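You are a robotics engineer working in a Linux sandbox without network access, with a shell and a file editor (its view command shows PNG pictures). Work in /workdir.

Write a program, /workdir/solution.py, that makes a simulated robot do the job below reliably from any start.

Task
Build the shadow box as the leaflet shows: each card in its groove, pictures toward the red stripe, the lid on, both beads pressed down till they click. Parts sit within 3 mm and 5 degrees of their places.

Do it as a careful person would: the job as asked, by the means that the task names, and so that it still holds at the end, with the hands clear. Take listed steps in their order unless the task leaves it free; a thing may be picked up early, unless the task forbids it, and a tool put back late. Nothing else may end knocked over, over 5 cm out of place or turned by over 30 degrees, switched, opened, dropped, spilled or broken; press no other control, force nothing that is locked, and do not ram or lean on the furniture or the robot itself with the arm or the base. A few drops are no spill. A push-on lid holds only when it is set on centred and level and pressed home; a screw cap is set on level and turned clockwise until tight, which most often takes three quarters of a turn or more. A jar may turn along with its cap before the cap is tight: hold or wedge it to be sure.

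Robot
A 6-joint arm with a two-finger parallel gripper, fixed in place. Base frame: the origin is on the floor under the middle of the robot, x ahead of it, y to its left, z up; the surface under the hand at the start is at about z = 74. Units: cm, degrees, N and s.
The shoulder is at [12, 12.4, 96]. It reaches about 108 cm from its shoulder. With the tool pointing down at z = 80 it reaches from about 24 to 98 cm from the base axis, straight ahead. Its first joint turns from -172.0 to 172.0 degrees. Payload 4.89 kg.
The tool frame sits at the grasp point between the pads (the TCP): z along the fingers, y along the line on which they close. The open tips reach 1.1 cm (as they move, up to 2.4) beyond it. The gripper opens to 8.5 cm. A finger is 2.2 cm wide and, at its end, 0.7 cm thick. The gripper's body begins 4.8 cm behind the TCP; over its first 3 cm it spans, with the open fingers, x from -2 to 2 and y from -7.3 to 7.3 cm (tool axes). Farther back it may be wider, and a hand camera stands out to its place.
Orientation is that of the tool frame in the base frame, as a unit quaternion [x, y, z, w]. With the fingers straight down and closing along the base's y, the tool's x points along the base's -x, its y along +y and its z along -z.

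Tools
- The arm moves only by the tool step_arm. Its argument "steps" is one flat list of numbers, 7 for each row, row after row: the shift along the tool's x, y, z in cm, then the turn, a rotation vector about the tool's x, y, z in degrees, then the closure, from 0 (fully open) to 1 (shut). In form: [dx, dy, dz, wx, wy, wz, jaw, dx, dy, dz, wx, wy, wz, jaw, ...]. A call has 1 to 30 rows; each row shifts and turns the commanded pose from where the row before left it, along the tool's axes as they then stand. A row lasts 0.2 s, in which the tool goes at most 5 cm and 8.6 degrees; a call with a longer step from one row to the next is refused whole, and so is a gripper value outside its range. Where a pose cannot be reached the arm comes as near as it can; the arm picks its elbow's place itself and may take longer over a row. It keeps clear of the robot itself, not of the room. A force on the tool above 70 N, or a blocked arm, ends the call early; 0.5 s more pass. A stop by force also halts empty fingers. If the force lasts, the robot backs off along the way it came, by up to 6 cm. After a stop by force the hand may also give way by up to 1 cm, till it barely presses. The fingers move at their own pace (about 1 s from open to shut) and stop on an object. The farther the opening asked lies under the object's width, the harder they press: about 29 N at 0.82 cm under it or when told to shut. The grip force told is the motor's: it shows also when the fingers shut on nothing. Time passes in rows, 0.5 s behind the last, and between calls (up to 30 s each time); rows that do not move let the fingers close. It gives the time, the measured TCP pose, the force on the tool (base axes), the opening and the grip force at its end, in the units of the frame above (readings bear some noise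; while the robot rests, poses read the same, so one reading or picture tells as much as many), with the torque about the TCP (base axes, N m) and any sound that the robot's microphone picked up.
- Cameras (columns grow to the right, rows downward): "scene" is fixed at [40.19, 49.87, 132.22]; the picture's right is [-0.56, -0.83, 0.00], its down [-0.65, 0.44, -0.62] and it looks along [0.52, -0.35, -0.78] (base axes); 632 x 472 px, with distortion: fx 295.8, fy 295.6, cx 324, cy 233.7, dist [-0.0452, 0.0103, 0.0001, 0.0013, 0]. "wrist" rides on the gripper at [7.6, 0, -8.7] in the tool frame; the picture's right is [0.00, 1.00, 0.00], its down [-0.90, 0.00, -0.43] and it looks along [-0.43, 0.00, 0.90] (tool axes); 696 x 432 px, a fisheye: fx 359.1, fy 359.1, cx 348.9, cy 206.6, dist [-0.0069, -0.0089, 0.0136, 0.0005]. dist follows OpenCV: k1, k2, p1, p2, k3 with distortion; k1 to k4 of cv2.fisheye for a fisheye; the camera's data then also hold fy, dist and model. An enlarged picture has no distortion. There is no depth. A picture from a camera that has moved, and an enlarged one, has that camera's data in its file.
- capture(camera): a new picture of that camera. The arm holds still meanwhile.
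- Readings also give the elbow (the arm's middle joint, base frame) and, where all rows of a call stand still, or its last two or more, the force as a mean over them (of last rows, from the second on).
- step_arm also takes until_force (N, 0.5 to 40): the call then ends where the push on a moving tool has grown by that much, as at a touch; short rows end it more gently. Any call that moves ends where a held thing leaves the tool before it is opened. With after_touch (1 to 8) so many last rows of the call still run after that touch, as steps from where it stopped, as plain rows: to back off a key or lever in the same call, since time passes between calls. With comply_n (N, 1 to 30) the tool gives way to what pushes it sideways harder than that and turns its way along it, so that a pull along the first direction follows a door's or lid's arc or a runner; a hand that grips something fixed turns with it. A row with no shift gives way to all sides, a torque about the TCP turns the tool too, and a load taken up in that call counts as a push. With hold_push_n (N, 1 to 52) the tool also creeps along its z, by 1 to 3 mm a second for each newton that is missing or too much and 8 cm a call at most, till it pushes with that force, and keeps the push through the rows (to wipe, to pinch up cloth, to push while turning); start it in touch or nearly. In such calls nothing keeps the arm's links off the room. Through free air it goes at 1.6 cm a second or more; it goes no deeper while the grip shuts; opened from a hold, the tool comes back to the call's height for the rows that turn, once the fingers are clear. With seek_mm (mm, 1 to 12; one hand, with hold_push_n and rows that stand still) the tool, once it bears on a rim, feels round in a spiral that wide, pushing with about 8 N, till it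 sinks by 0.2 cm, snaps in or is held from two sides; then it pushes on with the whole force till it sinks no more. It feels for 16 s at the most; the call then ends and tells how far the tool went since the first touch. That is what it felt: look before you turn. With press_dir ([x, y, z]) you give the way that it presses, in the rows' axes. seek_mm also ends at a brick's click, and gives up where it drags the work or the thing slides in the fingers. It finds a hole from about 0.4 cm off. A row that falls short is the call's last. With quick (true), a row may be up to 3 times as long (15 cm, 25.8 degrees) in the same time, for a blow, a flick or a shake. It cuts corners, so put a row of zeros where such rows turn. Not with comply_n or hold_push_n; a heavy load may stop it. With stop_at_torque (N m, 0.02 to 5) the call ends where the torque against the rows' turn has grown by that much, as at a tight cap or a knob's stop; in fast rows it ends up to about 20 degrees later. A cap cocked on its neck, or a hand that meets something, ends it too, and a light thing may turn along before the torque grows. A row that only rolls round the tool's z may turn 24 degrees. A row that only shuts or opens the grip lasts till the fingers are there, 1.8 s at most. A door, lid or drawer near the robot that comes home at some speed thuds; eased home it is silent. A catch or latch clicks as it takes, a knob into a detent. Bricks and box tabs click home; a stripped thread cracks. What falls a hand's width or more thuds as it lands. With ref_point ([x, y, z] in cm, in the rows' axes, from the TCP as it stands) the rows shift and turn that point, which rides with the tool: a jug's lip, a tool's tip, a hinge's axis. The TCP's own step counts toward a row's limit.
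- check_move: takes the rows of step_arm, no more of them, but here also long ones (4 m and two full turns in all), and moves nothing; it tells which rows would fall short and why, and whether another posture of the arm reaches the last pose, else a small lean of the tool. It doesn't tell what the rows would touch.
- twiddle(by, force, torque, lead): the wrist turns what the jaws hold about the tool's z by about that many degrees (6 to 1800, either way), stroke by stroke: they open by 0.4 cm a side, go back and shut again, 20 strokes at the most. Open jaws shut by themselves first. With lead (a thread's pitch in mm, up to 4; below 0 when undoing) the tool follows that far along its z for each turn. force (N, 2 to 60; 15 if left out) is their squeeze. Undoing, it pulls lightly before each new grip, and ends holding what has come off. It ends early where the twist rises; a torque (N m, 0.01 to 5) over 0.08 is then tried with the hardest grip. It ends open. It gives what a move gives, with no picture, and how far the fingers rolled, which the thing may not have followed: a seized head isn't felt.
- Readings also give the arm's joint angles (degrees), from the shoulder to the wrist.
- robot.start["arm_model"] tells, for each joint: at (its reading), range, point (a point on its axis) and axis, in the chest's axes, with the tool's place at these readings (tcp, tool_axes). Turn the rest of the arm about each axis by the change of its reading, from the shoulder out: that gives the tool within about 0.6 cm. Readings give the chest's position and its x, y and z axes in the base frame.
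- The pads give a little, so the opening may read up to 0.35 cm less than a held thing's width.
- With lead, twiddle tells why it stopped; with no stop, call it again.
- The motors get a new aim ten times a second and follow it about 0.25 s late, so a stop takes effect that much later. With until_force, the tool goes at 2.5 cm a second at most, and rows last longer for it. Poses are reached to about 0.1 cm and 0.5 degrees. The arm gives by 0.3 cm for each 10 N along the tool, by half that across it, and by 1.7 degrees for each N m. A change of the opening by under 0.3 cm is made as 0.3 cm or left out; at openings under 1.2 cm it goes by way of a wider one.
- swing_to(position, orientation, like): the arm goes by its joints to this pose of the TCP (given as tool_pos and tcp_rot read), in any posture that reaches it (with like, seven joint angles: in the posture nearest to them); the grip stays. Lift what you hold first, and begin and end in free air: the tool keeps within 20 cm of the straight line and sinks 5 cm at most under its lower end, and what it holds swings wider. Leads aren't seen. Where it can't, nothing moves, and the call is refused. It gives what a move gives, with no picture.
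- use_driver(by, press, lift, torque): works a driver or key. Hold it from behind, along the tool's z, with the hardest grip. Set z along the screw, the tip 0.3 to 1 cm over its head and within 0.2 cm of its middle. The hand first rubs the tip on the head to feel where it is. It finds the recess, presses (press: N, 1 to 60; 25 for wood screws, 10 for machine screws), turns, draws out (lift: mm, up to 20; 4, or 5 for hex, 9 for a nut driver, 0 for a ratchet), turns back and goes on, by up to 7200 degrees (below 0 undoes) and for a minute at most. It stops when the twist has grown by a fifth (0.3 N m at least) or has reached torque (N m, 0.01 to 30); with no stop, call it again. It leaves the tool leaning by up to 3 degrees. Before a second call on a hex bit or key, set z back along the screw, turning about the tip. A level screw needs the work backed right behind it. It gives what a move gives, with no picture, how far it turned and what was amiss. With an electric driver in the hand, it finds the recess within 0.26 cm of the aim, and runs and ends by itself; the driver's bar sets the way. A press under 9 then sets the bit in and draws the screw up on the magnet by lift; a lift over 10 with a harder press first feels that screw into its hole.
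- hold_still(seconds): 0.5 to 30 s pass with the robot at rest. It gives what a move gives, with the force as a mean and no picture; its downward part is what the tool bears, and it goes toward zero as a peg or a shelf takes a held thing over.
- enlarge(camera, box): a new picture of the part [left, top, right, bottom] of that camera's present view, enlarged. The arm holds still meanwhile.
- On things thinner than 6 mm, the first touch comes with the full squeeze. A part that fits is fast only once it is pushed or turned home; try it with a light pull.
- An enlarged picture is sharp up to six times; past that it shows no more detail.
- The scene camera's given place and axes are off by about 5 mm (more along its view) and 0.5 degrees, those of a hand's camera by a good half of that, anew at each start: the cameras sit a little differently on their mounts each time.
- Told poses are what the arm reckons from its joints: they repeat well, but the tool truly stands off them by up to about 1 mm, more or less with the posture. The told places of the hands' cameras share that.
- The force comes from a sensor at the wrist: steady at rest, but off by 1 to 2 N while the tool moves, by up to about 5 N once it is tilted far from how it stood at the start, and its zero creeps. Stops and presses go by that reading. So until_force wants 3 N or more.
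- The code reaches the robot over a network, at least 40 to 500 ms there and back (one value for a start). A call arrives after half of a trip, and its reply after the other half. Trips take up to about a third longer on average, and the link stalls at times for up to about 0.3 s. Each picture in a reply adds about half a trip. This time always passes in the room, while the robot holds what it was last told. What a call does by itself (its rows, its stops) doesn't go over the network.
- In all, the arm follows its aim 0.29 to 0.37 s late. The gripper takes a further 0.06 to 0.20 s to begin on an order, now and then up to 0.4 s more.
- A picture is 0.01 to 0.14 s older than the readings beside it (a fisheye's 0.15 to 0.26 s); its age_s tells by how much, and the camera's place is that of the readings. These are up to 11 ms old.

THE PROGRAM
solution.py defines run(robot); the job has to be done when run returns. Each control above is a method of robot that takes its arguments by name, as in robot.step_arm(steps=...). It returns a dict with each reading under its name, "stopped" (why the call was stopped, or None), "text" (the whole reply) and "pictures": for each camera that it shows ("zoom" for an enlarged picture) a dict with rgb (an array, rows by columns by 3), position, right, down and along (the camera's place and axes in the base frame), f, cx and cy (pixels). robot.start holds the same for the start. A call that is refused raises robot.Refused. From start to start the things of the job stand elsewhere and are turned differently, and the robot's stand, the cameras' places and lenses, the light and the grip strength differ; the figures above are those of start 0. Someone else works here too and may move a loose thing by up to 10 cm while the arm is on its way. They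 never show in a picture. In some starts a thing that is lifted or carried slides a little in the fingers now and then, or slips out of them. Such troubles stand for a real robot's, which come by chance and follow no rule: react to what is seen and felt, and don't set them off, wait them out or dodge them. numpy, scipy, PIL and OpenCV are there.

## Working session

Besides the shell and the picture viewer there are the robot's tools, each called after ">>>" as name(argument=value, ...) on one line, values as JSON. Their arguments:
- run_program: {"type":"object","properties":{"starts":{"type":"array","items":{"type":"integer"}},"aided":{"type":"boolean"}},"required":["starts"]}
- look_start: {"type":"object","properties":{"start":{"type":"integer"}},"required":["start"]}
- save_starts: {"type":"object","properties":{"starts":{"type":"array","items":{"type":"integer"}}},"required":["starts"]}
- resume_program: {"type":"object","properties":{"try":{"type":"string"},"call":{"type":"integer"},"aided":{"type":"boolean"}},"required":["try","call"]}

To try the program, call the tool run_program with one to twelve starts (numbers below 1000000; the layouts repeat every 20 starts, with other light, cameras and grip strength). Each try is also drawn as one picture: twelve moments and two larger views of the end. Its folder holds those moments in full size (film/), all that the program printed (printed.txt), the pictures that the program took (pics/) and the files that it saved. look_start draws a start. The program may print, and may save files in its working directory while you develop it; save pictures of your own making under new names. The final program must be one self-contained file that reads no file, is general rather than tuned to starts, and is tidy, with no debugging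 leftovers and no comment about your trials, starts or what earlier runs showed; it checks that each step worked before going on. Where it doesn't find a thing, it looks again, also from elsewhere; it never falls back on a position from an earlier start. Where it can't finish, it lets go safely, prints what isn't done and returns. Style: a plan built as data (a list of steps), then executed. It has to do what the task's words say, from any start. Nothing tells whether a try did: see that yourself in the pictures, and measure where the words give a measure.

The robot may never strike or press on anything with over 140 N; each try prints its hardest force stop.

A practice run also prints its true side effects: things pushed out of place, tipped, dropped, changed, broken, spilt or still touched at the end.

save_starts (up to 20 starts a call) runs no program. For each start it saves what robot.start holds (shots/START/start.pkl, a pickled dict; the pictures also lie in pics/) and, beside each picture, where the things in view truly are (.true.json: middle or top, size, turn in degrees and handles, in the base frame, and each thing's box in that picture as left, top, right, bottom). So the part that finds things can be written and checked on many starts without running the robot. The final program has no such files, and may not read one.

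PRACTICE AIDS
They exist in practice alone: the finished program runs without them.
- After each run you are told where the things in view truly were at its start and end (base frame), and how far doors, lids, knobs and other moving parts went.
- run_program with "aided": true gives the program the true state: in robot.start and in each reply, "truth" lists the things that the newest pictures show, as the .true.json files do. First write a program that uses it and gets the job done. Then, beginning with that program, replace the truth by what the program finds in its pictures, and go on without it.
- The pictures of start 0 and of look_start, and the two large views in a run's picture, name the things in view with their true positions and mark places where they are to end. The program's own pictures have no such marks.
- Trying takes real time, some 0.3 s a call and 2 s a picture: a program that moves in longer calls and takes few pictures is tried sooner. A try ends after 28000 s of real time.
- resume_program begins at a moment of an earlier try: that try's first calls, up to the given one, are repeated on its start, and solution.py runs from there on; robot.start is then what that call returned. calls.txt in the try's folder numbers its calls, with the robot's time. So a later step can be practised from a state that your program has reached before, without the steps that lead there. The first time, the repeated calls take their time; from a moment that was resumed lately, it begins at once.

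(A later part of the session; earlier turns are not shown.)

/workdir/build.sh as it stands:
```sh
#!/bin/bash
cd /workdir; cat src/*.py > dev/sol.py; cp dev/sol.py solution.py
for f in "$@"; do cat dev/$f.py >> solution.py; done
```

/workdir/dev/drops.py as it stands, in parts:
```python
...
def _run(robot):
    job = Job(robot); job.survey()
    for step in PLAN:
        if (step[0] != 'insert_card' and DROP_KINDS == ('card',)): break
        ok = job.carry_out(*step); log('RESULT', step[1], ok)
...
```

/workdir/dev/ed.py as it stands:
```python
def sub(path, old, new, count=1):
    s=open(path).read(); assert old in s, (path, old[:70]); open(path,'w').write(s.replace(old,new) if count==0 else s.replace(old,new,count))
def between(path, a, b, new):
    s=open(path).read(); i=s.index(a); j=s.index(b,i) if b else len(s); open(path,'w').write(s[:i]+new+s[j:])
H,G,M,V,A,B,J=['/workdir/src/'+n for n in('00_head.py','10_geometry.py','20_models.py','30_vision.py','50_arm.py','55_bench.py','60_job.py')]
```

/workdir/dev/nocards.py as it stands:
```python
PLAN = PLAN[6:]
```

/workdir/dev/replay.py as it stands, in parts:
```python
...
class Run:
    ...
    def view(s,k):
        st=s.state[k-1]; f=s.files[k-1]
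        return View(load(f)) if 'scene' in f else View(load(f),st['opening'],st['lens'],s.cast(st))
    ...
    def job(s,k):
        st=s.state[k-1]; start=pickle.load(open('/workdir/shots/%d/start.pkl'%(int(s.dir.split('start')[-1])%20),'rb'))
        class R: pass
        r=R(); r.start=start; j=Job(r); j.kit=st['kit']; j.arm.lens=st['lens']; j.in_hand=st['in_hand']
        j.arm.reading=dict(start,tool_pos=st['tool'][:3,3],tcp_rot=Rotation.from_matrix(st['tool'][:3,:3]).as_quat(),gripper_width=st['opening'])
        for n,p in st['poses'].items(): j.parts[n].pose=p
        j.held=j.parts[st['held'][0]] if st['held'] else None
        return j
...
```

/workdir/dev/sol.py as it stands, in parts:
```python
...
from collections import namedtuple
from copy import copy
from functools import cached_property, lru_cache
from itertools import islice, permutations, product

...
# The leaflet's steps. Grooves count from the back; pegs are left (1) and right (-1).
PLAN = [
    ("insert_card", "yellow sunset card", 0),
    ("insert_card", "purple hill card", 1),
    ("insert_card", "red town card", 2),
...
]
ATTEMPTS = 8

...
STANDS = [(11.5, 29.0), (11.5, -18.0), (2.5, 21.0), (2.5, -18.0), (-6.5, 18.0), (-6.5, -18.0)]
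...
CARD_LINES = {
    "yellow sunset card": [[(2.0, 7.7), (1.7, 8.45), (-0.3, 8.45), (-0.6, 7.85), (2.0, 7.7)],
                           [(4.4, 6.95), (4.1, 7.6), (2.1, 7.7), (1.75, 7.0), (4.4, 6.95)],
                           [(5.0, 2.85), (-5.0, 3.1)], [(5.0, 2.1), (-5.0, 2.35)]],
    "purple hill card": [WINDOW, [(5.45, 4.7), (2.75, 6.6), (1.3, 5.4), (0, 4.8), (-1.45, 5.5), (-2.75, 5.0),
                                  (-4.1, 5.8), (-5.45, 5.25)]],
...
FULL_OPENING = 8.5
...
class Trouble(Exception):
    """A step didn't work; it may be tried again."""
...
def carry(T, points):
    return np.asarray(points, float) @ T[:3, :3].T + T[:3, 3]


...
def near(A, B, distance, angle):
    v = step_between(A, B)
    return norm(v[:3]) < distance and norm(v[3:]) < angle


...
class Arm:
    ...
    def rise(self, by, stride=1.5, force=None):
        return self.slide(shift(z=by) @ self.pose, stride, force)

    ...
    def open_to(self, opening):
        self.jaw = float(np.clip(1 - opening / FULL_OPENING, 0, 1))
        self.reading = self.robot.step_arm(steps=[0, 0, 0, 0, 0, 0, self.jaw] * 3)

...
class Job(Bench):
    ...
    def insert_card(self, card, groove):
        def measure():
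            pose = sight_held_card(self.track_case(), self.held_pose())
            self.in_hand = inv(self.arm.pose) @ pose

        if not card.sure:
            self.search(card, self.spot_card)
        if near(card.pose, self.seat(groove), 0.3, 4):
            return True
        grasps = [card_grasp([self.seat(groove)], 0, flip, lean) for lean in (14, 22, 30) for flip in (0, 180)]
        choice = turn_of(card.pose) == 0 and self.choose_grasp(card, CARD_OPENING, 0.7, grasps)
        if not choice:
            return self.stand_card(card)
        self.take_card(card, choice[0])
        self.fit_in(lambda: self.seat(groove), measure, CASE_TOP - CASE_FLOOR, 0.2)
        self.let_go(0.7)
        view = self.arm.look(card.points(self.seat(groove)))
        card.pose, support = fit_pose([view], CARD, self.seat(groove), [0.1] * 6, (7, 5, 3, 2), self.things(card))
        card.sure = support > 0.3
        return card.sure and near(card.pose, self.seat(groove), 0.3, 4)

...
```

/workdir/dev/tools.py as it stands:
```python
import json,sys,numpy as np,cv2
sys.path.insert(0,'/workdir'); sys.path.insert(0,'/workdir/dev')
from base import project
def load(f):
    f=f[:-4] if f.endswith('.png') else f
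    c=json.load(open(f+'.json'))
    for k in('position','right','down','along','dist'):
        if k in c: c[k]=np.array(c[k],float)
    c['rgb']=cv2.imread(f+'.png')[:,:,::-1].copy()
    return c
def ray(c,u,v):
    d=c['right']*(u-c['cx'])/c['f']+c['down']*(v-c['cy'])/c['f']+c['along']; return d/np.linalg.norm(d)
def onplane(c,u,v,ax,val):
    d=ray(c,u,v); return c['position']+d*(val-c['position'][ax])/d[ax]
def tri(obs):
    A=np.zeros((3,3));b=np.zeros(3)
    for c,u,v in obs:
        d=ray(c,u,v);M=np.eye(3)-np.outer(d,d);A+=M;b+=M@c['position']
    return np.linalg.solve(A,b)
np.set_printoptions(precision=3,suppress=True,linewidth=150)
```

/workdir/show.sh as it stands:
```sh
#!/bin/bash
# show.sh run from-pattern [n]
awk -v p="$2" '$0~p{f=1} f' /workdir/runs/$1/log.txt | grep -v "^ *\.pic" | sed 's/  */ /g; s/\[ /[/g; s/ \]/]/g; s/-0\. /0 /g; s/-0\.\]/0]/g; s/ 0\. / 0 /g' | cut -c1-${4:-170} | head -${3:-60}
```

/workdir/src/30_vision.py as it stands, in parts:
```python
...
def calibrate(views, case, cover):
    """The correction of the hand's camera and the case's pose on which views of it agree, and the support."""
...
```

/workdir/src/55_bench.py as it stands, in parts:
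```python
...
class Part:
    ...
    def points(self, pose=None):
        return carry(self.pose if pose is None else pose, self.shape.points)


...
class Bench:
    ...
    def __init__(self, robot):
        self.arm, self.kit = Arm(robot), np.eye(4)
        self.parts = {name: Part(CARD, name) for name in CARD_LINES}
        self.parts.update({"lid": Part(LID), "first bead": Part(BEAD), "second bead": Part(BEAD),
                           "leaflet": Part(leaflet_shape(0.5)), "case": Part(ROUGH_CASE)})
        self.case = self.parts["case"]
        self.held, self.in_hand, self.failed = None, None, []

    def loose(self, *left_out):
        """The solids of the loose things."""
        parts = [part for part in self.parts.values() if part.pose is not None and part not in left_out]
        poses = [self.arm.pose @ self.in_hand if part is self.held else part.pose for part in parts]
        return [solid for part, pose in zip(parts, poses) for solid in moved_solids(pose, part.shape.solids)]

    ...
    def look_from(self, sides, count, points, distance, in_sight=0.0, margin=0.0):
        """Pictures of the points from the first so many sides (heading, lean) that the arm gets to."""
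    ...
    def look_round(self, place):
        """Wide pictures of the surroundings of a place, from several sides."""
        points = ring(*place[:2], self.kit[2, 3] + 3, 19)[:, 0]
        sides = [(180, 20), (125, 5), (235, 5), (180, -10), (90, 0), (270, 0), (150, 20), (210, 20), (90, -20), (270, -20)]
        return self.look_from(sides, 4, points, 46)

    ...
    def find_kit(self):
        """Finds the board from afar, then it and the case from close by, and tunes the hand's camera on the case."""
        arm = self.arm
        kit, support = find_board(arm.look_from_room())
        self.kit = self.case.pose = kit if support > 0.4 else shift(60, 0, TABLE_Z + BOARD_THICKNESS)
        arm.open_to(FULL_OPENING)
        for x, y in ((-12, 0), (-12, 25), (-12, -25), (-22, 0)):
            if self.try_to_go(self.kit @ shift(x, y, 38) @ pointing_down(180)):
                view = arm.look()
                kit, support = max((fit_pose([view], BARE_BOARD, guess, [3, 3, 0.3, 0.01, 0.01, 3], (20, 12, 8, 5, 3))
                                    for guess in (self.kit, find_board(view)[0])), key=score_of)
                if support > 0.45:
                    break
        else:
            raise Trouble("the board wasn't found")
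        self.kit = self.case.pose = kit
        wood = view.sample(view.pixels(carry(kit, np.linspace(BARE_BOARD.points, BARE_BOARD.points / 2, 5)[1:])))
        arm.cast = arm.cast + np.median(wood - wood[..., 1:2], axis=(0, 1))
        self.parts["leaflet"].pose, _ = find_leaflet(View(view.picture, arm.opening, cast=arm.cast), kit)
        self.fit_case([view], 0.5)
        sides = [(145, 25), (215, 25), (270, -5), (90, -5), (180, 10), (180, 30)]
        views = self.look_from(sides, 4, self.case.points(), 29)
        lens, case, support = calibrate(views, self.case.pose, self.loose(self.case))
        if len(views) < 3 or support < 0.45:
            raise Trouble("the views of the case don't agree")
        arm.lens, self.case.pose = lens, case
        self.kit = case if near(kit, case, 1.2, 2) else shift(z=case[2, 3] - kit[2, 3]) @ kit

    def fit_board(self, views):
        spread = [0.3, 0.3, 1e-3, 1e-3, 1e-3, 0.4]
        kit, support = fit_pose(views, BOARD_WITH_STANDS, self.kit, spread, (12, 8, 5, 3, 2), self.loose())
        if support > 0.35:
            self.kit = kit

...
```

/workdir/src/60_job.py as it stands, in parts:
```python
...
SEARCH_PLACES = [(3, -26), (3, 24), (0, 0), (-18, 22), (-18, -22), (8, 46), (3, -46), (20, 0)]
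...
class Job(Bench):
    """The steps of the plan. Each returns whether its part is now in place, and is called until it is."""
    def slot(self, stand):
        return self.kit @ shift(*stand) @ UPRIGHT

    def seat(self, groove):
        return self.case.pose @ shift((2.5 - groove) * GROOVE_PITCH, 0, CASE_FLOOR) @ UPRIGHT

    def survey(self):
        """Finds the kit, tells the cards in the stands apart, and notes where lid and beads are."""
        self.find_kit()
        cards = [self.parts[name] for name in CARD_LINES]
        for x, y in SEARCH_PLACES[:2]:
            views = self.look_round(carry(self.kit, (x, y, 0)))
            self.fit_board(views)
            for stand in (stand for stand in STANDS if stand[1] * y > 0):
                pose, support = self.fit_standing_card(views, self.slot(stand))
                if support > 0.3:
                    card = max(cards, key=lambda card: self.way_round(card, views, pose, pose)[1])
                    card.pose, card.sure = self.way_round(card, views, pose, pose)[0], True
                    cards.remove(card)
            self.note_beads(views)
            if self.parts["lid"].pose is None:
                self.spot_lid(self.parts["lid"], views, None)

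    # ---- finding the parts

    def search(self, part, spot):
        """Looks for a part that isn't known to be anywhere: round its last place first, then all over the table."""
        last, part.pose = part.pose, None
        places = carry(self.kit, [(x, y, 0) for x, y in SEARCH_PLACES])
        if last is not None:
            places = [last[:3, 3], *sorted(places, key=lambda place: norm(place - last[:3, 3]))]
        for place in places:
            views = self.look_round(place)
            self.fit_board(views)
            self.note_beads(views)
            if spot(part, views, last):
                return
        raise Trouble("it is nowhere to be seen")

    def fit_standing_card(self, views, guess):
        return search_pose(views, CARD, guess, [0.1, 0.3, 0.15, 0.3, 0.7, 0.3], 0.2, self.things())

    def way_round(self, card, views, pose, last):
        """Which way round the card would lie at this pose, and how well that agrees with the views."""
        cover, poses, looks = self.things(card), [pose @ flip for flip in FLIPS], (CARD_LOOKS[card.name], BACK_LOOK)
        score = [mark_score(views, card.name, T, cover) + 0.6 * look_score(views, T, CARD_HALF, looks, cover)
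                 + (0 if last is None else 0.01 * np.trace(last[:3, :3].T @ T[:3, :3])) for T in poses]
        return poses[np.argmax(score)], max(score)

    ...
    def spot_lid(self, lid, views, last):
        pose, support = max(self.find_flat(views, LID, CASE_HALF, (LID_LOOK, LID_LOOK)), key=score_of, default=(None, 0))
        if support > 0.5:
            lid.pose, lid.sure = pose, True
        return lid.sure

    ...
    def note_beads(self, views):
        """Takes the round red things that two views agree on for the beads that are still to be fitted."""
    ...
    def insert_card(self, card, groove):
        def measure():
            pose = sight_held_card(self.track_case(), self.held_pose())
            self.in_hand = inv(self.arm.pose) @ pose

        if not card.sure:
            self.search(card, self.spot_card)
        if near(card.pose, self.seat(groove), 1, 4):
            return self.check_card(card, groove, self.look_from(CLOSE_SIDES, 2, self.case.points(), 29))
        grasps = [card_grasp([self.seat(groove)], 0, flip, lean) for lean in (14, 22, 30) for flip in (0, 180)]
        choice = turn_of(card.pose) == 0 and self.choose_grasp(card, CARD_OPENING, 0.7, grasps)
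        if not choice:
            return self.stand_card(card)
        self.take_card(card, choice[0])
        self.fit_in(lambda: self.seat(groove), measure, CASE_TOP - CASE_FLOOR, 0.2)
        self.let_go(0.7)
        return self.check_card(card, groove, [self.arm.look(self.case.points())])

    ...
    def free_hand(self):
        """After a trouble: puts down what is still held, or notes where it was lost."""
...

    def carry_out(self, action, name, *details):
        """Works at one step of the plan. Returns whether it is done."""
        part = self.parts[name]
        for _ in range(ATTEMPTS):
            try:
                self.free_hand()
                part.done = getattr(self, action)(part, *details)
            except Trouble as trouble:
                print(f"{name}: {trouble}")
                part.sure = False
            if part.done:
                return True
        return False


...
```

```bash
cd /workdir && PYTHONPATH=dev:$PYTHONPATH python - <<'E'
from ed import *
sub(J,"        if near(card.pose, self.seat(groove), 1, 4):","        if near(card.pose, self.seat(groove), 0.3, 4):")
sub(H,'''PLAN = [
''','''PLAN = [
    ("survey", "case"),
''')
sub(H,"ATTEMPTS = 8","ATTEMPTS = 12")
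between(J,"    def survey","    # ---- finding",'''    def survey(self, case):
        """Finds the kit, tells the cards in the stands apart, and notes where lid and beads are."""
        for part in self.parts.values():
            part.pose = None
        self.find_kit()
        cards = [self.parts[name] for name in CARD_LINES]
        for x, y in SEARCH_PLACES[:2]:
            views = self.look_round(carry(self.kit, (x, y, 0)))
            self.fit_board(views)
            for stand in (stand for stand in STANDS if stand[1] * y > 0):
                pose, support = self.fit_standing_card(views, self.slot(stand))
                if support > 0.3:
                    card = max(cards, key=lambda card: self.way_round(card, views, pose, pose)[1])
                    card.pose, card.sure = self.way_round(card, views, pose, pose)[0], True
                    cards.remove(card)
            self.note_beads(views)
            if self.parts["lid"].pose is None:
                self.spot_lid(self.parts["lid"], views, None)
        return True

''')
sub(J,"            if spot(part, views, last):","            if len(views) > 1 and spot(part, views, last):")
s=open(J).read(); s=s[:s.index("    def carry_out")]+'''    def withdraw(self):
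        """Puts down whatever is held and takes the hand clear of the work."""
        with suppress(*self.troubles):
            self.free_hand()
        with suppress(*self.troubles):
            self.arm.rise(max(self.kit[2, 3] + 28 - self.arm.pose[2, 3], 0))
            self.arm.open_to(FULL_OPENING)

    def carry_out(self, action, name, *details):
        """Works at one step of the plan. Returns whether it is done."""
        part = self.parts[name]
        for self.attempt in range(ATTEMPTS):
            try:
                self.free_hand()
                part.done = getattr(self, action)(part, *details)
            except self.troubles as trouble:
                print(f"{name}: {trouble}")
                part.sure = False
            if part.done:
                return True
        return False


def run(robot):
    job = Job(robot)
    left = list(dropwhile(lambda step: job.carry_out(*step), PLAN))
    job.withdraw()
    for action, name, *_ in left:
        print(f"not done: {action.replace('_', ' ')} ({name})")
    if not left:
        print("The shadow box is built.")
'''
open(J,'w').write(s)
sub(H,"from copy import copy\n","from contextlib import suppress\nfrom copy import copy\n")
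sub(H,"from itertools import islice,","from itertools import dropwhile, islice,")
sub(B,"        self.held, self.in_hand, self.failed = None, None, []\n","        self.held, self.in_hand, self.failed = None, None, []\n        self.troubles, self.attempt = (Trouble, robot.Refused), 0\n")
sub(B,'''        views = self.look_from(sides, 4, self.case.points(), 29)
        lens, case, support = calibrate(views, self.case.pose, self.loose(self.case))
        if len(views) < 3 or support < 0.45:
''','''        views = self.look_from(sides, 4, self.case.points(), 29 + self.attempt)
        if len(views) < 3:
            raise Trouble("the hand can't get round the case")
        lens, case, support = calibrate(views, self.case.pose, self.loose(self.case))
        if support < 0.45:
''')
sub('dev/replay.py',"r=R(); r.start=start;","r=R(); r.start=start; r.Refused=KeyError;")
sub('dev/drops.py',"job = Job(robot); job.survey()\n    for step in PLAN:","job = Job(robot); job.carry_out(*PLAN[0])\n    for step in PLAN[1:]:")
E
cat dev/nocards.py; ./build.sh dbg; python -c "import solution"; rm -f log.txt
```

```text
PLAN = PLAN[6:]
```

>>> run_program(starts=[0,12,3,9,4,16], aided=true)

```text
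start 0: the program ran to its end; ended at 614 s after 330 calls; force stops 0; side effects: none; picture: runs/019_start0/film.png
truly, at the start (base frame, cm): yellow sunset card middle [66.5, 57.0, 80.1], turned -90.0 degrees; purple hill card middle [66.5, 10.0, 80.1], turned -90.0 degrees; red town card middle [57.5, 49.0, 80.1], turned -90.0 degrees; green tree card middle [57.5, 10.0, 80.1], turned -90.0 degrees; blue river card middle [48.5, 46.0, 80.1], turned -90.0 degrees; cream arch card middle [48.5, 10.0, 80.1], turned -90.0 degrees; slotted lid middle [65.2, -10.3, 76.6], turned -160.0 degrees; red end bead middle [63.9, 37.5, 76.1], turned 68.0 degrees; red end bead middle [60.4, 44.4, 76.1], turned -79.0 degrees
truly, at the end (base frame, cm): yellow sunset card middle [59.7, 28.1, 81.7], turned -90.0 degrees; purple hill card middle [57.7, 28.0, 81.7], turned -90.0 degrees; red town card middle [55.9, 28.0, 81.7], turned -90.0 degrees; green tree card middle [54.0, 28.1, 81.7], turned -90.0 degrees; blue river card middle [52.1, 28.1, 81.7], turned -90.0 degrees; cream arch card middle [50.2, 28.1, 81.7], turned -90.0 degrees; slotted lid middle [54.9, 28.1, 88.4], turned 90.0 degrees; red end bead middle [55.0, 35.4, 88.5], turned 73.0 degrees; red end bead middle [54.9, 20.8, 88.5], turned 106.0 degrees; grooved case middle [55.0, 28.1, 81.8], turned -90.0 degrees; shadow box project board middle [58.0, 28.0, 75.7], turned -90.0 degrees; shadow box leaflet middle [87.2, 22.3, 87.3], turned -90.0 degrees
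The shadow box is built.

start 12: the program ran to its end; ended at 698 s after 282 calls; force stops 0; side effects: none; picture: runs/019_start12/film.png
truly, at the start (base frame, cm): yellow sunset card middle [76.5, 27.0, 80.1], turned -90.0 degrees; purple hill card middle [76.5, -20.0, 80.1], turned -90.0 degrees; red town card middle [67.5, 19.0, 80.1], turned -90.0 degrees; green tree card middle [67.5, -20.0, 80.1], turned -90.0 degrees; blue river card middle [58.5, 16.0, 80.1], turned -90.0 degrees; cream arch card middle [58.5, -20.0, 80.1], turned -90.0 degrees; slotted lid middle [75.2, -43.1, 76.6], turned 135.0 degrees; red end bead middle [64.5, 30.0, 76.1], turned 45.0 degrees; red end bead middle [71.0, 10.4, 76.1], turned -65.0 degrees
truly, at the end (base frame, cm): yellow sunset card middle [69.7, -1.9, 81.7], turned -90.0 degrees; purple hill card middle [67.8, -1.9, 81.7], turned -90.0 degrees; red town card middle [66.8, 13.9, 75.2], turned -6.0 degrees; green tree card middle [67.5, -20.0, 80.1], turned -90.0 degrees; blue river card middle [72.5, 32.6, 75.2], turned -166.0 degrees; cream arch card middle [58.5, -20.0, 80.1], turned -90.0 degrees; slotted lid middle [75.2, -43.1, 76.6], turned 135.0 degrees; red end bead middle [64.5, 30.0, 76.1], turned 45.0 degrees; red end bead middle [71.0, 10.6, 76.1], turned -65.0 degrees
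red town card: it slipped out of the fingers
red town card: it slipped out of the fingers
red town card: there is no way to take it
red town card: it isn't where it was
red town card: it is nowhere to be seen
red town card: it is nowhere to be seen
red town card: it is nowhere to be seen
red town card: it is nowhere to be seen
red town card: it is nowhere to be seen
red town card: it is nowhere to be seen
not done: insert card (red town card)
not done: insert card (green tree card)
not done: insert card (blue river card)
not done: insert card (cream arch card)
not done: put lid on (lid)
not done: press bead on (first bead)
not done: press bead on (second bead)

start 3: the program ran to its end; ended at 697 s after 370 calls; force stops 0; side effects: none; picture: runs/019_start3/film.png
truly, at the start (base frame, cm): yellow sunset card middle [66.5, 57.0, 80.1], turned -90.0 degrees; purple hill card middle [66.5, 10.0, 80.1], turned -90.0 degrees; red town card middle [57.5, 49.0, 80.1], turned -90.0 degrees; green tree card middle [57.5, 10.0, 80.1], turned -90.0 degrees; blue river card middle [48.5, 46.0, 80.1], turned -90.0 degrees; cream arch card middle [48.5, 10.0, 80.1], turned -90.0 degrees; slotted lid middle [59.0, -16.1, 76.5], turned -107.0 degrees; red end bead middle [66.3, 33.2, 76.1], turned 81.0 degrees; grooved case middle [55.0, 28.0, 81.8], turned -90.0 degrees; shadow box project board middle [58.0, 28.0, 75.7], turned -90.0 degrees
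truly, at the end (base frame, cm): yellow sunset card middle [59.8, 28.0, 81.7], turned -90.0 degrees; purple hill card middle [57.9, 28.0, 81.7], turned -90.0 degrees; red town card middle [55.9, 28.1, 81.7], turned -90.0 degrees; green tree card middle [54.0, 28.1, 81.7], turned -90.0 degrees; blue river card middle [52.1, 28.0, 81.7], turned -90.0 degrees; cream arch card middle [50.3, 27.9, 81.7], turned -90.0 degrees; slotted lid middle [55.0, 28.1, 88.4], turned -90.0 degrees; red end bead middle [55.0, 20.7, 88.5], turned 64.0 degrees; red end bead middle [55.0, 35.3, 88.5], turned -128.0 degrees; grooved case middle [55.0, 28.0, 81.8], turned -90.0 degrees; shadow box project board middle [58.0, 28.0, 75.7], turned -90.0 degrees; shadow box leaflet middle [84.3, 24.8, 87.3], turned -96.0 degrees
The shadow box is built.

start 9: the program ran to its end; ended at 1294 s after 593 calls; force stops 0; side effects: none; picture: runs/019_start9/film.png
truly, at the start (base frame, cm): yellow sunset card middle [87.3, -20.9, 80.1], turned -135.0 degrees; purple hill card middle [54.1, -54.1, 80.1], turned -135.0 degrees; red town card middle [75.3, -20.2, 80.1], turned -135.0 degrees; green tree card middle [47.7, -47.7, 80.1], turned -135.0 degrees; blue river card middle [66.8, -15.9, 80.1], turned -135.0 degrees; cream arch card middle [41.4, -41.4, 80.1], turned -135.0 degrees; slotted lid middle [38.0, -61.0, 76.6], turned -45.0 degrees; red end bead middle [83.7, -14.7, 76.1], turned 123.0 degrees; red end bead middle [59.9, -18.9, 76.1], turned -19.0 degrees; grooved case middle [58.7, -33.2, 81.8], turned -135.0 degrees; shadow box project board middle [60.8, -35.4, 75.7], turned -135.0 degrees
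truly, at the end (base frame, cm): yellow sunset card middle [62.0, -36.5, 81.7], turned -135.0 degrees; purple hill card middle [54.2, -54.0, 80.1], turned -135.0 degrees; red town card middle [75.3, -20.2, 80.1], turned -135.0 degrees; green tree card middle [47.7, -47.7, 80.1], turned -135.0 degrees; blue river card middle [66.8, -15.9, 80.1], turned -135.0 degrees; cream arch card middle [41.4, -41.4, 80.1], turned -135.0 degrees; slotted lid middle [38.0, -61.0, 76.6], turned -45.0 degrees; red end bead middle [59.9, -18.9, 76.1], turned -19.0 degrees; shadow box leaflet middle [72.5, -62.7, 87.3], turned -140.0 degrees; grooved case middle [58.7, -33.2, 81.8], turned -135.0 degrees; shadow box project board middle [60.8, -35.4, 75.7], turned -135.0 degrees
not done: insert card (purple hill card)
not done: insert card (red town card)
not done: insert card (green tree card)
not done: insert card (blue river card)
not done: insert card (cream arch card)
not done: put lid on (lid)
not done: press bead on (first bead)
not done: press bead on (second bead)

start 4: the program ran to its end; ended at 835 s after 417 calls; force stops 0; side effects: none; picture: runs/019_start4/film.png
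truly, at the start (base frame, cm): yellow sunset card middle [76.5, 37.0, 80.1], turned -90.0 degrees; purple hill card middle [76.5, -10.0, 80.1], turned -90.0 degrees; red town card middle [67.5, 29.0, 80.1], turned -90.0 degrees; green tree card middle [67.5, -10.0, 80.1], turned -90.0 degrees; blue river card middle [58.5, 26.0, 80.1], turned -90.0 degrees; cream arch card middle [58.5, -10.0, 80.1], turned -90.0 degrees; slotted lid middle [75.1, -34.7, 76.6], turned 12.0 degrees; red end bead middle [73.1, 37.3, 76.1], turned 114.0 degrees; red end bead middle [82.9, 40.3, 75.0], turned -53.0 degrees
truly, at the end (base frame, cm): yellow sunset card middle [70.4, 14.6, 82.8], turned -91.0 degrees; purple hill card middle [68.5, 14.5, 82.8], turned -91.0 degrees; red town card middle [66.6, 14.6, 82.8], turned -91.0 degrees; green tree card middle [64.7, 14.6, 82.8], turned -91.0 degrees; blue river card middle [62.9, 14.7, 82.8], turned -91.0 degrees; cream arch card middle [61.0, 14.8, 82.8], turned -91.0 degrees; slotted lid middle [65.6, 13.6, 89.4], turned -91.0 degrees; red end bead middle [65.8, 20.9, 90.6], turned -73.0 degrees; red end bead middle [79.6, 32.8, 76.0], turned -177.0 degrees; grooved case middle [65.7, 14.7, 82.8], turned -91.0 degrees; shadow box project board middle [68.0, 8.0, 75.7], turned -90.0 degrees
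second bead: it slipped out of the fingers
second bead: it slipped out of the fingers
second bead: the fingers met something
second bead: there is no way to take it
second bead: it is nowhere to be seen
second bead: it is nowhere to be seen
second bead: it is nowhere to be seen
second bead: it is nowhere to be seen
second bead: it is nowhere to be seen
second bead: it is nowhere to be seen
second bead: it is nowhere to be seen
second bead: it is nowhere to be seen
not done: press bead on (second bead)

start 16: the program ran to its end; ended at 1461 s after 672 calls; force stops 0; side effects: none; picture: runs/019_start16/film.png
truly, at the start (base frame, cm): yellow sunset card middle [76.5, 52.0, 80.1], turned -90.0 degrees; purple hill card middle [76.5, 5.0, 80.1], turned -90.0 degrees; red town card middle [67.5, 44.0, 80.1], turned -90.0 degrees; green tree card middle [67.5, 5.0, 80.1], turned -90.0 degrees; blue river card middle [58.5, 41.0, 80.1], turned -90.0 degrees; cream arch card middle [58.5, 5.0, 80.1], turned -90.0 degrees; slotted lid middle [72.1, -19.2, 76.6], turned -116.0 degrees; red end bead middle [72.4, 38.0, 76.1], turned -138.0 degrees; grooved case middle [65.0, 23.0, 81.8], turned -90.0 degrees
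truly, at the end (base frame, cm): yellow sunset card middle [70.5, 33.6, 83.1], turned -87.0 degrees; purple hill card middle [68.6, 33.5, 83.2], turned -87.0 degrees; red town card middle [66.7, 33.4, 83.3], turned -87.0 degrees; green tree card middle [64.8, 33.3, 83.4], turned -87.0 degrees; blue river card middle [62.9, 33.2, 83.5], turned -87.0 degrees; cream arch card middle [61.0, 33.1, 83.6], turned -87.0 degrees; slotted lid middle [66.2, 32.0, 89.9], turned 93.0 degrees; red end bead middle [59.6, 25.2, 76.0], turned 146.0 degrees; red end bead middle [65.8, 39.2, 91.5], turned 39.0 degrees; grooved case middle [65.7, 33.4, 83.4], turned -87.0 degrees; shadow box project board middle [68.0, 23.0, 75.7], turned -90.0 degrees
second bead: it slipped out of the fingers
second bead: the case isn't where it was
second bead: the case isn't where it was
second bead: the case isn't where it was
second bead: the case isn't where it was
second bead: the case isn't where it was
second bead: the case isn't where it was
second bead: the case isn't where it was
second bead: the case isn't where it was
second bead: it slipped out of the fingers
second bead: there is no way to take it
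second bead: there is no way to take it
not done: press bead on (second bead)
```

```bash
cd /workdir && ./show.sh 019_start4 "press_bead_on first" 60 190
```

```text
>press_bead_on first bead 1 [call 218 t=423.9]
 ~fit_bead (<[8.19 29.32 0.99] r[-0.1 -0.6 -0.1]>, 0.75) 10s
 <spot_bead True <[8.19 29.32 0.99] r[0. 0 0]> 17s
 <choose_grasp (G[0. 0 1.7]z[0. 0 -1.]x[1. 0 0.], <[0.01 7.24 13.4] r[0 0 180.]>)
 >take first bead [call 228 t=443.5]
 ~sight_bead d(tool) [-0.06 0 0 0.01 0 0.03] (<[8.13 29.32 0.99] r[0. 0 -0.1]>, 0.86)
 =truth red end bead [-0.15 7.3 17.71] -72.00 0 in tool [0.13 0.1 1.31]
 ~fit_pose CLOSED_CASE (<[0.07 0.02 0] r[0 0 0.]>, 0.64) d [0.06 0.08 0 0 0. 0.01]
 ~sight_bead d(tool) [0. -0.01 -0.22 0.02 -0.01 0] (<[0.05 7.22 17.51] r[0. 0.5 -179.9]>, 0.86)
 #250 stopped in row 7: touch [0.4 0.3 1.] w 1.89 <[0.12 7.32 13.28] r[-0.2 -0.2 -179.9]>
 =truth red end bead [-0.15 7.3 13.51] -72.00 0 in tool [0.12 0.01 3.47]
 ~sight_bead d(tool) [0. -0.02 -0.04 0 0 0.01] (<[0.07 7.29 13.44] r[0. 0 0]>, 0.83)
<press_bead_on False 59s
>press_bead_on first bead 1 [call 262 t=506.2]
 #265 stopped in row 23 touch [0. 0.2 1.6] w 0.00
 #268 heard: snap [-2.7 -0.4 14.] w 0.00
 ~sight_bead d(tool) [0 -0.02 0.02 0.01 -0.01 0.01] (<[0.07 7.29 13.38] r[0 0 0.]>, 0.87)
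<press_bead_on True 11s
>press_bead_on second bead -1 [call 273 t=525.2]
 ~fit_bead (<[18.03 32.31 -0.09] r[-0.1 151.2 -3.3]>, 0.82) 5s
 <spot_bead True <[18.03 32.31 -0.09] r[-0.1 151.2 -3.3]> 12s
 >turn_bead_up second bead [call 283 t=543.2]
 <choose_grasp (G[-0.96 -0.08 -1.75]z[0.48 0.04 0.88]x[-0.87 -0.07 0.48], <[-1. -31. 1.03] r[-4.7 111. -3.3]>) 8s
 >take second bead [call 283 t=543.2]
 ~sight_bead d(tool) [-0.06 0.05 0 -0.01 -0.01 0.01] (<[17.96 32.26 -0.09] r[-0.1 151.2 -3.3]>, 0.84)
 >set_down [call 294 t=575.8]
 #295 heard: thud;stopped in row 17: the held thing left the tool; the commanded pose is now the measured one [0.6 0.4 -0.3] w 0.00 <[14.31 20.67 17.01] r[78.1 126.1 -28.5]>
 !!TROUBLE it slipped out of the fingers [call 295] line 882
>press_bead_on second bead -1 [call 297 t=583.5]
 =truth red end bead [14.56 24.79 0.91] -177.00 90
 <spot_bead False None 9s
 >search second bead [call 307 t=602.3]
 ~fit_pose BOARD_WITH_STANDS (<[-0.07 -0.05 0] r[0. 0 0.]>, 0.79) d [-0.07 -0.05 0 0 0. 0.04]
 <spot_bead False None
 ~fit_pose BOARD_WITH_STANDS (<[0.08 0.05 0] r[0 0 0]>, 0.78) d [0.08 0.05 0 0 0 -0.02]
 ~fit_bead (<[0.05 7.3 13.38] r[0.2 0.3 -0.1]>, 0.92) 6s
 <spot_bead True <[0.05 7.3 13.38] r[0. 0 -0.1]> 14s
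 <choose_grasp (G[0 0 1.7]z[0. 0 -1.]x[0.87 0.5 0.], <[0.06 -7.29 13.4] r[0 0 150.]>)
 >take second bead [call 340 t=658.1]
 ~sight_bead d(tool) [-0.03 0 0 0. 0.01 0.01] (<[0.02 7.28 13.38] r[0. 0 -0.1]>, 0.94)
 #353 stopped in row 6: the held thing left the tool; the commanded pose is now the measured one [-0.2 0.5 0.5] w 0.00 <[0.03 5.23 21.3] r[-0.1 0.3 21.]>
 !!TROUBLE it slipped out of the fingers [call 353] line 882
>press_bead_on second bead -1 [call 355 t=691.1]
 =truth yellow sunse [5.34 6.59 7.71] -91.00 9
 =truth purple hill [3.44 6.5 7.71] -91.00 9
 =truth red town car [1.54 6.6 7.71] -91.00 9
 =truth green tree c [-0.36 6.6 7.71] -91.00 9
 =truth blue river c [-2.16 6.7 7.71] -91.00 9
 =truth cream arch c [-4.06 6.8 7.71] -91.00 9
 =truth slotted lid [0.54 5.6 14.31] -91.00 9
 =truth red end bead [0.75 12.9 15.51] -73.00 9
 =truth grooved case [0.64 6.7 7.71] -91.00 9
 <spot_bead False None 10s
 >search second bead [call 365 t=711.4]
 ~fit_pose BOARD_WITH_STANDS (<[-0.07 -0.05 0] r[0. 0 0]>, 0.79) d [-0.07 -0.05 0 0 0. -0.01]
 <spot_bead False None
 ~fit_pose BOARD_WITH_STANDS (<[0.07 0.03 0] r[0 0 0.]>, 0.74) d [0.07 0.03 0 0 0 0.01]
 ~fit_bead (<[14.64 24.72 0.94] r[-71.8 69.4 70.1]>, 0.87) 10s
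 <spot_bead True <[14.64 24.72 0.94] r[-71.8 69.4 70.1]> 18s
 >turn_bead_up second bead [call 398 t=766.0]
```

```bash
cd /workdir && ./show.sh 019_start16 "press_bead_on first" 48 190
```

```text
>press_bead_on first bead 1 [call 211 t=439.5]
 ~fit_bead (<[7.48 15.02 1.03] r[0.1 -0.9 0.1]>, 0.75) 7s
 <spot_bead True <[7.48 15.02 1.03] r[0 0 0.1]> 15s
 <choose_grasp (G[0. 0 1.7]z[0. 0 -1.]x[1. 0 0.], <[0.11 7.37 13.4] r[0 0 179.5]>)
 >take first bead [call 221 t=460.0]
 ~sight_bead d(tool) [-0.03 0.02 0 -0.01 0 -0.01] (<[7.45 15. 1.03] r[0 0 0.1]>, 0.92)
 =truth red end bead [0.22 7.35 17.37] 41.00 0 in tool [-0.02 -0.03 1.69]
 ~fit_pose CLOSED_CASE (<[0.04 0.09 0] r[0 0 -0.7]>, 0.64) d [0. 0.02 0 0 0. -0.14]
 ~sight_bead d(tool) [0. 0.01 0.06 -0.01 -0.01 0.01] (<[0.22 7.41 17.19] r[0.3 0 179.7]>, 0.72)
 #242 stopped in row 27 touch [0.6 -0.1 1.3] w 1.93 <[0.13 7.4 14.17] r[0.3 0 179.1]>
 #243 stopped in row 8: touch [0.9 -0.1 0.5] w 1.93 <[0.13 7.39 13.65] r[0.3 0 179.1]>
 #244 stopped in row 4: touch [1.1 -0.7 1.5] w 1.93 <[0.09 7.39 13.56] r[0.3 0 179.1]>
 =truth red end bead [0.12 7.35 13.57] 36.00 0 in tool [0.01 -0.1 3.66]
 ~sight_bead d(tool) [0. 0.05 -0.07 0.01 0 0.01] (<[0.13 7.44 13.47] r[0 0 -0.7]>, 0.89)
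<press_bead_on False 60s
>press_bead_on first bead 1 [call 257 t=528.0]
 #260 stopped in row 24 touch [0.7 0.9 1.5] w 0.00
 #263 heard: snap [-1.2 -0.3 14.] w 0.00
 ~sight_bead d(tool) [0 -0.01 0.02 -0.01 0.01 0.02] (<[0.13 7.38 13.38] r[0. 0 -0.7]>, 0.91)
<press_bead_on True 10s
>press_bead_on second bead -1 [call 268 t=548.0]
 <spot_bead False None
 >search second bead [call 268 t=548.0]
 ~fit_pose BOARD_WITH_STANDS (<[0.06 0.03 0] r[0. 0 0]>, 0.79) d [0.06 0.03 0 0 0. -0.01]
 <spot_bead False None
 ~fit_pose BOARD_WITH_STANDS (<[-0.03 -0.02 0] r[0 0 0.1]>, 0.81) d [-0.03 -0.02 0 0 0 0.05]
 ~fit_bead (<[0.1 7.39 13.41] r[0.2 0 0.]>, 0.92) 6s
 <spot_bead True <[0.1 7.39 13.41] r[0 0 0.]> 15s
 <choose_grasp (G[0. 0 1.7]z[0. 0 -1.]x[1. 0 0.], <[-0.08 -7.23 13.4] r[0 0 179.3]>)
 >take second bead [call 302 t=609.3]
 ~sight_bead d(tool) [-0.03 0.06 0 0 0.01 -0.01] (<[0.06 7.33 13.41] r[0 0 0.]>, 0.91)
 #314 stopped in row 6: the held thing left the tool; the commanded pose is now the measured one [0.8 0.2 1.2] w 0.00 <[0.06 5.78 21.31] r[0 -0.5 -19.3]>
 !!TROUBLE it slipped out of the fingers [call 314] line 882
>press_bead_on second bead -1 [call 316 t=638.8]
 =truth yellow sunse [5.59 10.54 8.07] -87.00 12
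 =truth purple hill [3.69 10.44 8.17] -87.00 12
 =truth red town car [1.79 10.34 8.27] -87.00 12
 =truth green tree c [-0.11 10.24 8.37] -87.00 12
 =truth blue river c [-2.01 10.14 8.47] -87.00 12
 =truth cream arch c [-3.91 10.03 8.57] -87.00 12
 =truth slotted lid [1.29 8.94 14.87] 93.00 12
 =truth red end bead [0.89 16.14 16.47] 39.00 12
 =truth grooved case [0.79 10.34 8.37] -87.00 12
 <spot_bead False None 11s
 >search second bead [call 326 t=660.1]
 ~fit_pose BOARD_WITH_STANDS (<[0.01 0.01 0] r[0. 0 0]>, 0.80) d [0.01 0.01 0 0 0. -0.01]
 <spot_bead False None
 =truth red end bead [14.96 28.03 1.07] 162.00 0
```

```bash
cd /workdir && ./show.sh 019_start9 "insert_card purple" 34 190
```

```text
>insert_card purple hill card 1 [call 66 t=136.2]
 <choose_grasp None
 >stand_card purple hill card [call 66 t=136.2]
 ~fit_pose BOARD_WITH_STANDS (<[0.01 0.03 0] r[0. 0 0]>, 0.70) d [0.01 0.03 0 0 0. -0.03]
 ~search_pose CARD (<[11.53 -18. 5.01] r[-0.1 -89.9 0.]>, 0.94) d [0.01 -0.01 0.02 -0.01 0.13 0.02] 2s
 <choose_grasp (G[5.5 0 0.]z[-1. 0 0]x[0. 1. 0], <[11.5 -18. 5.] r[-127.3 0 -127.3]>)
 >take purple hill card [call 76 t=156.1]
 ~fit_pose CARD (<[11.53 -18.04 5.03] r[0. -89.9 0.]>, 0.46) d [0.02 -0.05 0 0.06 0 -0.03]
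 >put_card_in_stand purple hill card [call 87 t=178.3]
 =truth purple hill [11.52 -18.14 10.44] 45.00 0 in tool [0.02 -0.02 5.51]
 ~fit_pose BOARD_WITH_STANDS (<[0 0 0.] r[0. 0 0]>, 0.54) d [0 0 0. 0 0. -0.01]
 #97 stopped in row 19 touch [0.4 -0.7 0.7] w 0.20 <[11.51 -17.92 5.09] r[127.5 0 127.]>
<insert_card False 36s
>insert_card purple hill card 1 [call 99 t=205.2]
 >search purple hill card [call 99 t=205.2]
 =truth purple hill [11.45 -18.07 5.04] 45.00 0
 ~fit_pose BOARD_WITH_STANDS (<[-0.03 0.02 0] r[0. 0 0.1]>, 0.72) d [-0.03 0.02 0 0 0. 0.06]
 ~search_pose CARD (<[11.52 -17.96 5.01] r[0 -90. 0]>, 0.76) d [0.01 0.04 -0.02 -0.02 0.02 0.01] 3s
 ~search_pose CARD (<[11.53 -17.97 5.05] r[0 87.5 0]>, 0.65) d [1.38 0.12 -0.17 -0.06 3.86 -0.1] 3s
 ~search_pose CARD (<[11.51 -17.96 4.83] r[-0.2 90.5 -0.2]>, 0.69) d [0.32 0.11 -0.37 0.08 6.87 -0.96] 2s
 ~search_pose CARD (<[12.1 -16.41 3.82] r[-62.5 64.7 -71.2]>, 0.53) d [0.12 1.09 0.26 0.94 0.02 1.92] 3s
 ~search_pose CARD (<[11.77 -18.27 3.93] r[-64. 66.3 -68.9]>, 0.43) d [-0.05 0.93 -0.05 -1.46 -0.69 2.2] 2s
 ~search_pose CARD (<[11.44 -17.97 5.17] r[0.2 89.4 0.4]>, 0.45) d [1.27 0.22 -0.22 1.34 5.58 -8.21] 3s
 ~search_pose CARD (<[11.42 -17.99 5.03] r[0.1 88.8 0.3]>, 0.66) d [1.33 -0.77 -0.31 1.19 5.04 -8.2] 2s
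 <find_flat [6] <[11.53 -17.97 5.05 0.65 <[11.51 -17.96 4.83 0.69 <[12.1 -16.41 3.82 0.43 <[11.77 -18.27 3.93 0.28 <[11.44 -17.97 5.17 0.45 <[11.42 -17.99 5.03 0.66 20s
 <spot_card True <[11.52 -17.96 5.01] r[127.3 0 127.2]> 24s
 <choose_grasp None
 >stand_card purple hill card [call 112 t=224.7]
 ~fit_pose BOARD_WITH_STANDS (<[0.01 -0.04 0] r[0. 0 0]>, 0.70) d [0.01 -0.04 0 0 0. -0.02]
 ~search_pose CARD (<[11.51 -17.94 5.04] r[127.3 0 127.2]>, 0.94) d [0.03 0.02 0 -0.01 -0.02 -0.03] 3s
 <choose_grasp (G[5.5 0 0.]z[-1. 0 0]x[0. 1. 0], <[11.5 -18. 5.] r[0 -90. 0.]>)
 >take purple hill card [call 121 t=259.7]
 ~fit_pose CARD (<[11.49 -17.96 5.05] r[127.3 0 127.2]>, 0.44) d [0.01 0.03 -0.02 0.01 0.02 0.01]
 >put_card_in_stand purple hill card [call 132 t=277.9]
```

```bash
cd /workdir && ./show.sh 019_start12 "insert_card red" 200 190 | grep -v "BOARD_WITH\|~search_pose CARD" | head -60
```

```text
>insert_card red town card 2 [call 86 t=203.6]
 <choose_grasp None
 >stand_card red town card [call 86 t=203.6]
 <choose_grasp (G[5.5 0 0.]z[-1. 0 0]x[0. 1. 0], <[2.5 21. 5.] r[127.3 0 127.3]>)
 >take red town card [call 96 t=226.7]
 ~fit_pose CARD (<[2.49 21.03 5.06] r[0.2 -90. -0.2]>, 0.42) d [0 0.02 0.01 -0.19 -0.01 -0.04]
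 >put_card_in_stand red town card [call 107 t=252.6]
 =truth red town car [2.51 21.18 10.48] 90.00 1 in tool [-0.13 0.02 5.47]
 #117 stopped in row 20 touch [0. 0.4 0.5] w 0.20 <[2.51 20.94 5.05] r[127.3 0.3 127.3]>
<insert_card False 35s
>insert_card red town card 2 [call 119 t=283.4]
 >search red town card [call 119 t=283.4]
 =truth red town car [2.5 21.1 5.08] 90.00 0
 <find_flat [4] <[2.52 20.96 5.] r 0.73 <[19.3 10.13 4.32] r 0.49 <[19.25 11.61 5.78] r 0.46 <[18.91 11.64 5.68] r 0.43 22s
 <spot_card True <[2.52 20.96 5.] r[-126.9 0 -127.5]> 28s
 <choose_grasp None
 >stand_card red town card [call 132 t=306.9]
 <choose_grasp (G[5.5 0 0.]z[-1. 0 0]x[0. 1. 0], <[2.5 21. 5.] r[0 -90. 0]>)
 >take red town card [call 141 t=346.9]
 ~fit_pose CARD (<[2.52 20.94 5.06] r[-127.1 -0.1 -127.2]>, 0.41) d [0. 0.01 0.01 -0.14 -0.02 -0.05]
 >put_card_in_stand red town card [call 152 t=368.9]
 #153 stopped in row 11: the held thing left the tool; the commanded pose is now the measured one [-0.2 0.6 0.3] w 0.00 <[2.51 20.98 9.91] r[83.2 -59.2 83.3]>
 !!TROUBLE it slipped out of the fingers [call 153] line 882
>insert_card red town card 2 [call 155 t=376.3]
 >search red town card [call 155 t=376.3]
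 =truth red town car [0.13 23.31 1.38] 52.00 76
 <find_flat [1] <[0.13 23.18 1.31] r 0.90 8s
 <spot_card True <[0.13 23.18 1.31] r[18.2 -6.4 141.1]> 14s
 >stand_card red town card [call 168 t=399.0]
 <choose_grasp (G[5.58 0 1.04]z[-0.94 0 -0.34]x[0. 1. 0], <[2.5 21. 5.] r[0 -90. 0.]>)
 >take red town card [call 177 t=428.7]
 ~fit_pose CARD (<[0.11 23.14 1.43] r[17.9 -6.2 141.2]>, 0.85) d [0 0.01 0.05 0.13 0.07 0.01]
 >put_card_in_stand red town card [call 188 t=453.6]
 =truth red town car [2.41 21.07 10.18] -90.00 0 in tool [0.03 -0.06 6.02]
 =truth blue river c [3.1 26.47 10.38] 176.00 48
 #198 stopped in row 5: touch [-0.6 0.3 1.3] w 0.20 <[2.53 21.02 9.51] r[-0.1 -89.7 -0.3]>
 =truth red town car [2.53 21.1 12.38] -90.00 0 in tool [0.06 -0.03 6.02]
 =truth blue river c [7.51 34.7 0.18] -166.00 90
<insert_card False 78s
>insert_card red town card 2 [call 210 t=501.0]
 >search red town card [call 210 t=501.0]
 =truth red town car [2.51 21.1 5.08] -90.00 0
 <find_flat [1] <[7.42 34.58 0.16] r 0.90 8s
 <spot_card True <[2.5 21.02 5.01] r[-0.1 -90. -0.2]> 15s
 <choose_grasp None
 >stand_card red town card [call 223 t=524.1]
 <choose_grasp (G[5.5 0 0.]z[-1. 0 0]x[0. 1. 0], <[2.5 21. 5.] r[127.3 0 127.3]>)
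 >take red town card [call 232 t=553.4]
 ~fit_pose CARD (<[2.51 21.01 5.06] r[0 -90. -0.2]>, 0.47) d [0. 0 -0.01 -0.03 0.01 0]
 >put_card_in_stand red town card [call 243 t=579.3]
 #244 stopped in row 15: the held thing left the tool; the commanded pose is now the measured one [-0.3 -0.2 -0.4] w 0.00 <[2.53 21. 10.03] r[75.7 -64.9 75.2]>
 !!TROUBLE it slipped out of the fingers [call 244] line 882
>insert_card red town card 2 [call 246 t=587.3]
 >search red town card [call 246 t=587.3]
 =truth red town car [1.83 16. 0.18] -6.00 90
 =truth red end bead [6.04 12.71 1.08] -65.00 0
 <find_flat [1] <[7.52 34.6 0.09] r 0.92 7s
 <spot_card True <[7.52 34.6 0.09] r[110.8 141.5 -1.1]> 14s
 >stand_card red town card [call 259 t=610.0]
 <choose_grasp None
```

```bash
cd /workdir && for d in runs/0{08,09,1[0-9]}_start*; do [ -f $d/log.txt ] || continue; n=$(grep -c "left the tool" $d/log.txt); t=$(grep -c ">take\|>pick" $d/log.txt); [ $n -gt 0 ] && echo "$d slips $n takes $t: $(grep 'left the tool' $d/log.txt | sed 's/ *#\([0-9]*\).*row \([0-9]*\).*/\1r\2/' | tr '\n' ' ')"; done; ls -d runs/0{08,09,1[0-9]}_start* | wc -l; grep -n "pic\|>take\|>put_card" runs/019_start12/log.txt | awk '/\.pic/{p=$NF;next}{print p,$0}' | sed -n 3,12p | cut -c1-100; ls runs/019_start12/pics | sed -n 36,48p
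```

```text
runs/008_start3 slips 2 takes 0:    [152] t=210.1 step_arm stopped in row 6: the held thing left the tool; the commanded pose is now the measured one ['stopped in row 6: the held thing left the tool; the commanded pose is now the measured one'] [ 0.4  0.  -1.1] 0.0 ['stopped in row 6'] rise stopped in row 6: the held thing left the tool; the commanded pose is now the measured one 0.0 
runs/008_start4 slips 2 takes 0:    [32] t=49.8 step_arm stopped in row 13: the held thing left the tool; the commanded pose is now the measured one ['heard: thud', 'stopped in row 13: the held thing left the tool; the commanded pose is now the measured one'] [0.1 0.3 0. ] 0.0 ['heard', 'stopped in row 13'] <run_path>.Trouble: stopped on the way: stopped in row 13: the held thing left the tool; the commanded pose is now the measured one 
runs/013_start0 slips 3 takes 15: 230r7 423r4 515r5 
runs/015_start4 slips 1 takes 14: 483r20 
runs/016_start12 slips 1 takes 11: 225r9 
runs/016_start6 slips 3 takes 12: 222r1 273r15 436r4 
runs/017_start8 slips 1 takes 12: 79r11 
runs/018_start6 slips 2 takes 30: 674r13 1395r6 
runs/019_start12 slips 2 takes 6: 153r11 244r15 
runs/019_start16 slips 2 takes 17: 314r6 606r7 
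runs/019_start4 slips 2 takes 11: 295r17 353r6 
49
.pic23 76:    >take red town card [call 96 t=226.7]
.pic24 79:    >put_card_in_stand red town card [call 107 t=252.6]
.pic32 112:    >take red town card [call 141 t=346.9]
.pic33 115:    >put_card_in_stand red town card [call 152 t=368.9]
.pic40 138:    >take red town card [call 177 t=428.7]
.pic41 141:    >put_card_in_stand red town card [call 188 t=453.6]
.pic50 173:    >take red town card [call 232 t=553.4]
.pic51 176:    >put_card_in_stand red town card [call 243 t=579.3]
072_zoom.png
082_zoom.json
082_zoom.png
087_zoom.json
087_zoom.png
099_zoom.json
099_zoom.png
110_zoom.json
110_zoom.png
115_zoom.json
115_zoom.png
118_zoom.json
118_zoom.png
```

```bash
cd /workdir/dev && python - <<'E'
from replay import *
R=Run('019_start12'); ims=[]
for k in (38,39,40,41,42,43):
    im=R.view(k).picture['rgb'][:,:,::-1]; ims.append(cv2.resize(im,(520,520)))
cv2.imwrite('/tmp/a.png',np.vstack([np.hstack(ims[:3]),np.hstack(ims[3:])]))
E
grep -B1 -A12 "call 177" ../runs/019_start12/log.txt | cut -c1-200 | head -30
```

```text
    <choose_grasp (G[5.58 0.   1.04]z[-0.94 -0.   -0.34]x[ 0.  1. -0.], <[ 2.5 21.   5. ] r[ -0. -90.   0.]>)
    >take red town card [call 177 t=428.7]
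      .pic41
      ~fit_pose CARD (<[ 0.11 23.14  1.43] r[ 17.9  -6.2 141.2]>, 0.85) d [-0.    0.01  0.05  0.13  0.07  0.01]
    >put_card_in_stand red town card [call 188 t=453.6]
      .pic42
        =truth red town car [ 2.41 21.07 10.18] -90.00 0 in tool [ 0.03 -0.06  6.02]
        =truth blue river c [ 3.1  26.47 10.38] 176.00 48
      ~fit_pose BOARD_WITH_STANDS (<[-0.02 -0.02  0.  ] r[0. 0. 0.]>, 0.42) d [-0.02 -0.02  0.    0.    0.    0.01]
      #198 stopped in row 5: touch [-0.6  0.3  1.3] w 0.20 <[ 2.53 21.02  9.51] r[ -0.1 -89.7  -0.3]>
      .pic43
        =truth red town car [ 2.53 21.1  12.38] -90.00 0 in tool [ 0.06 -0.03  6.02]
        =truth blue river c [ 7.51 34.7   0.18] -166.00 90
      ~fit_pose BOARD_WITH_STANDS (<[ 0.02 -0.01  0.  ] r[ 0.  0. -0.]>, 0.56) d [ 0.02 -0.01  0.    0.    0.   -0.  ]
```

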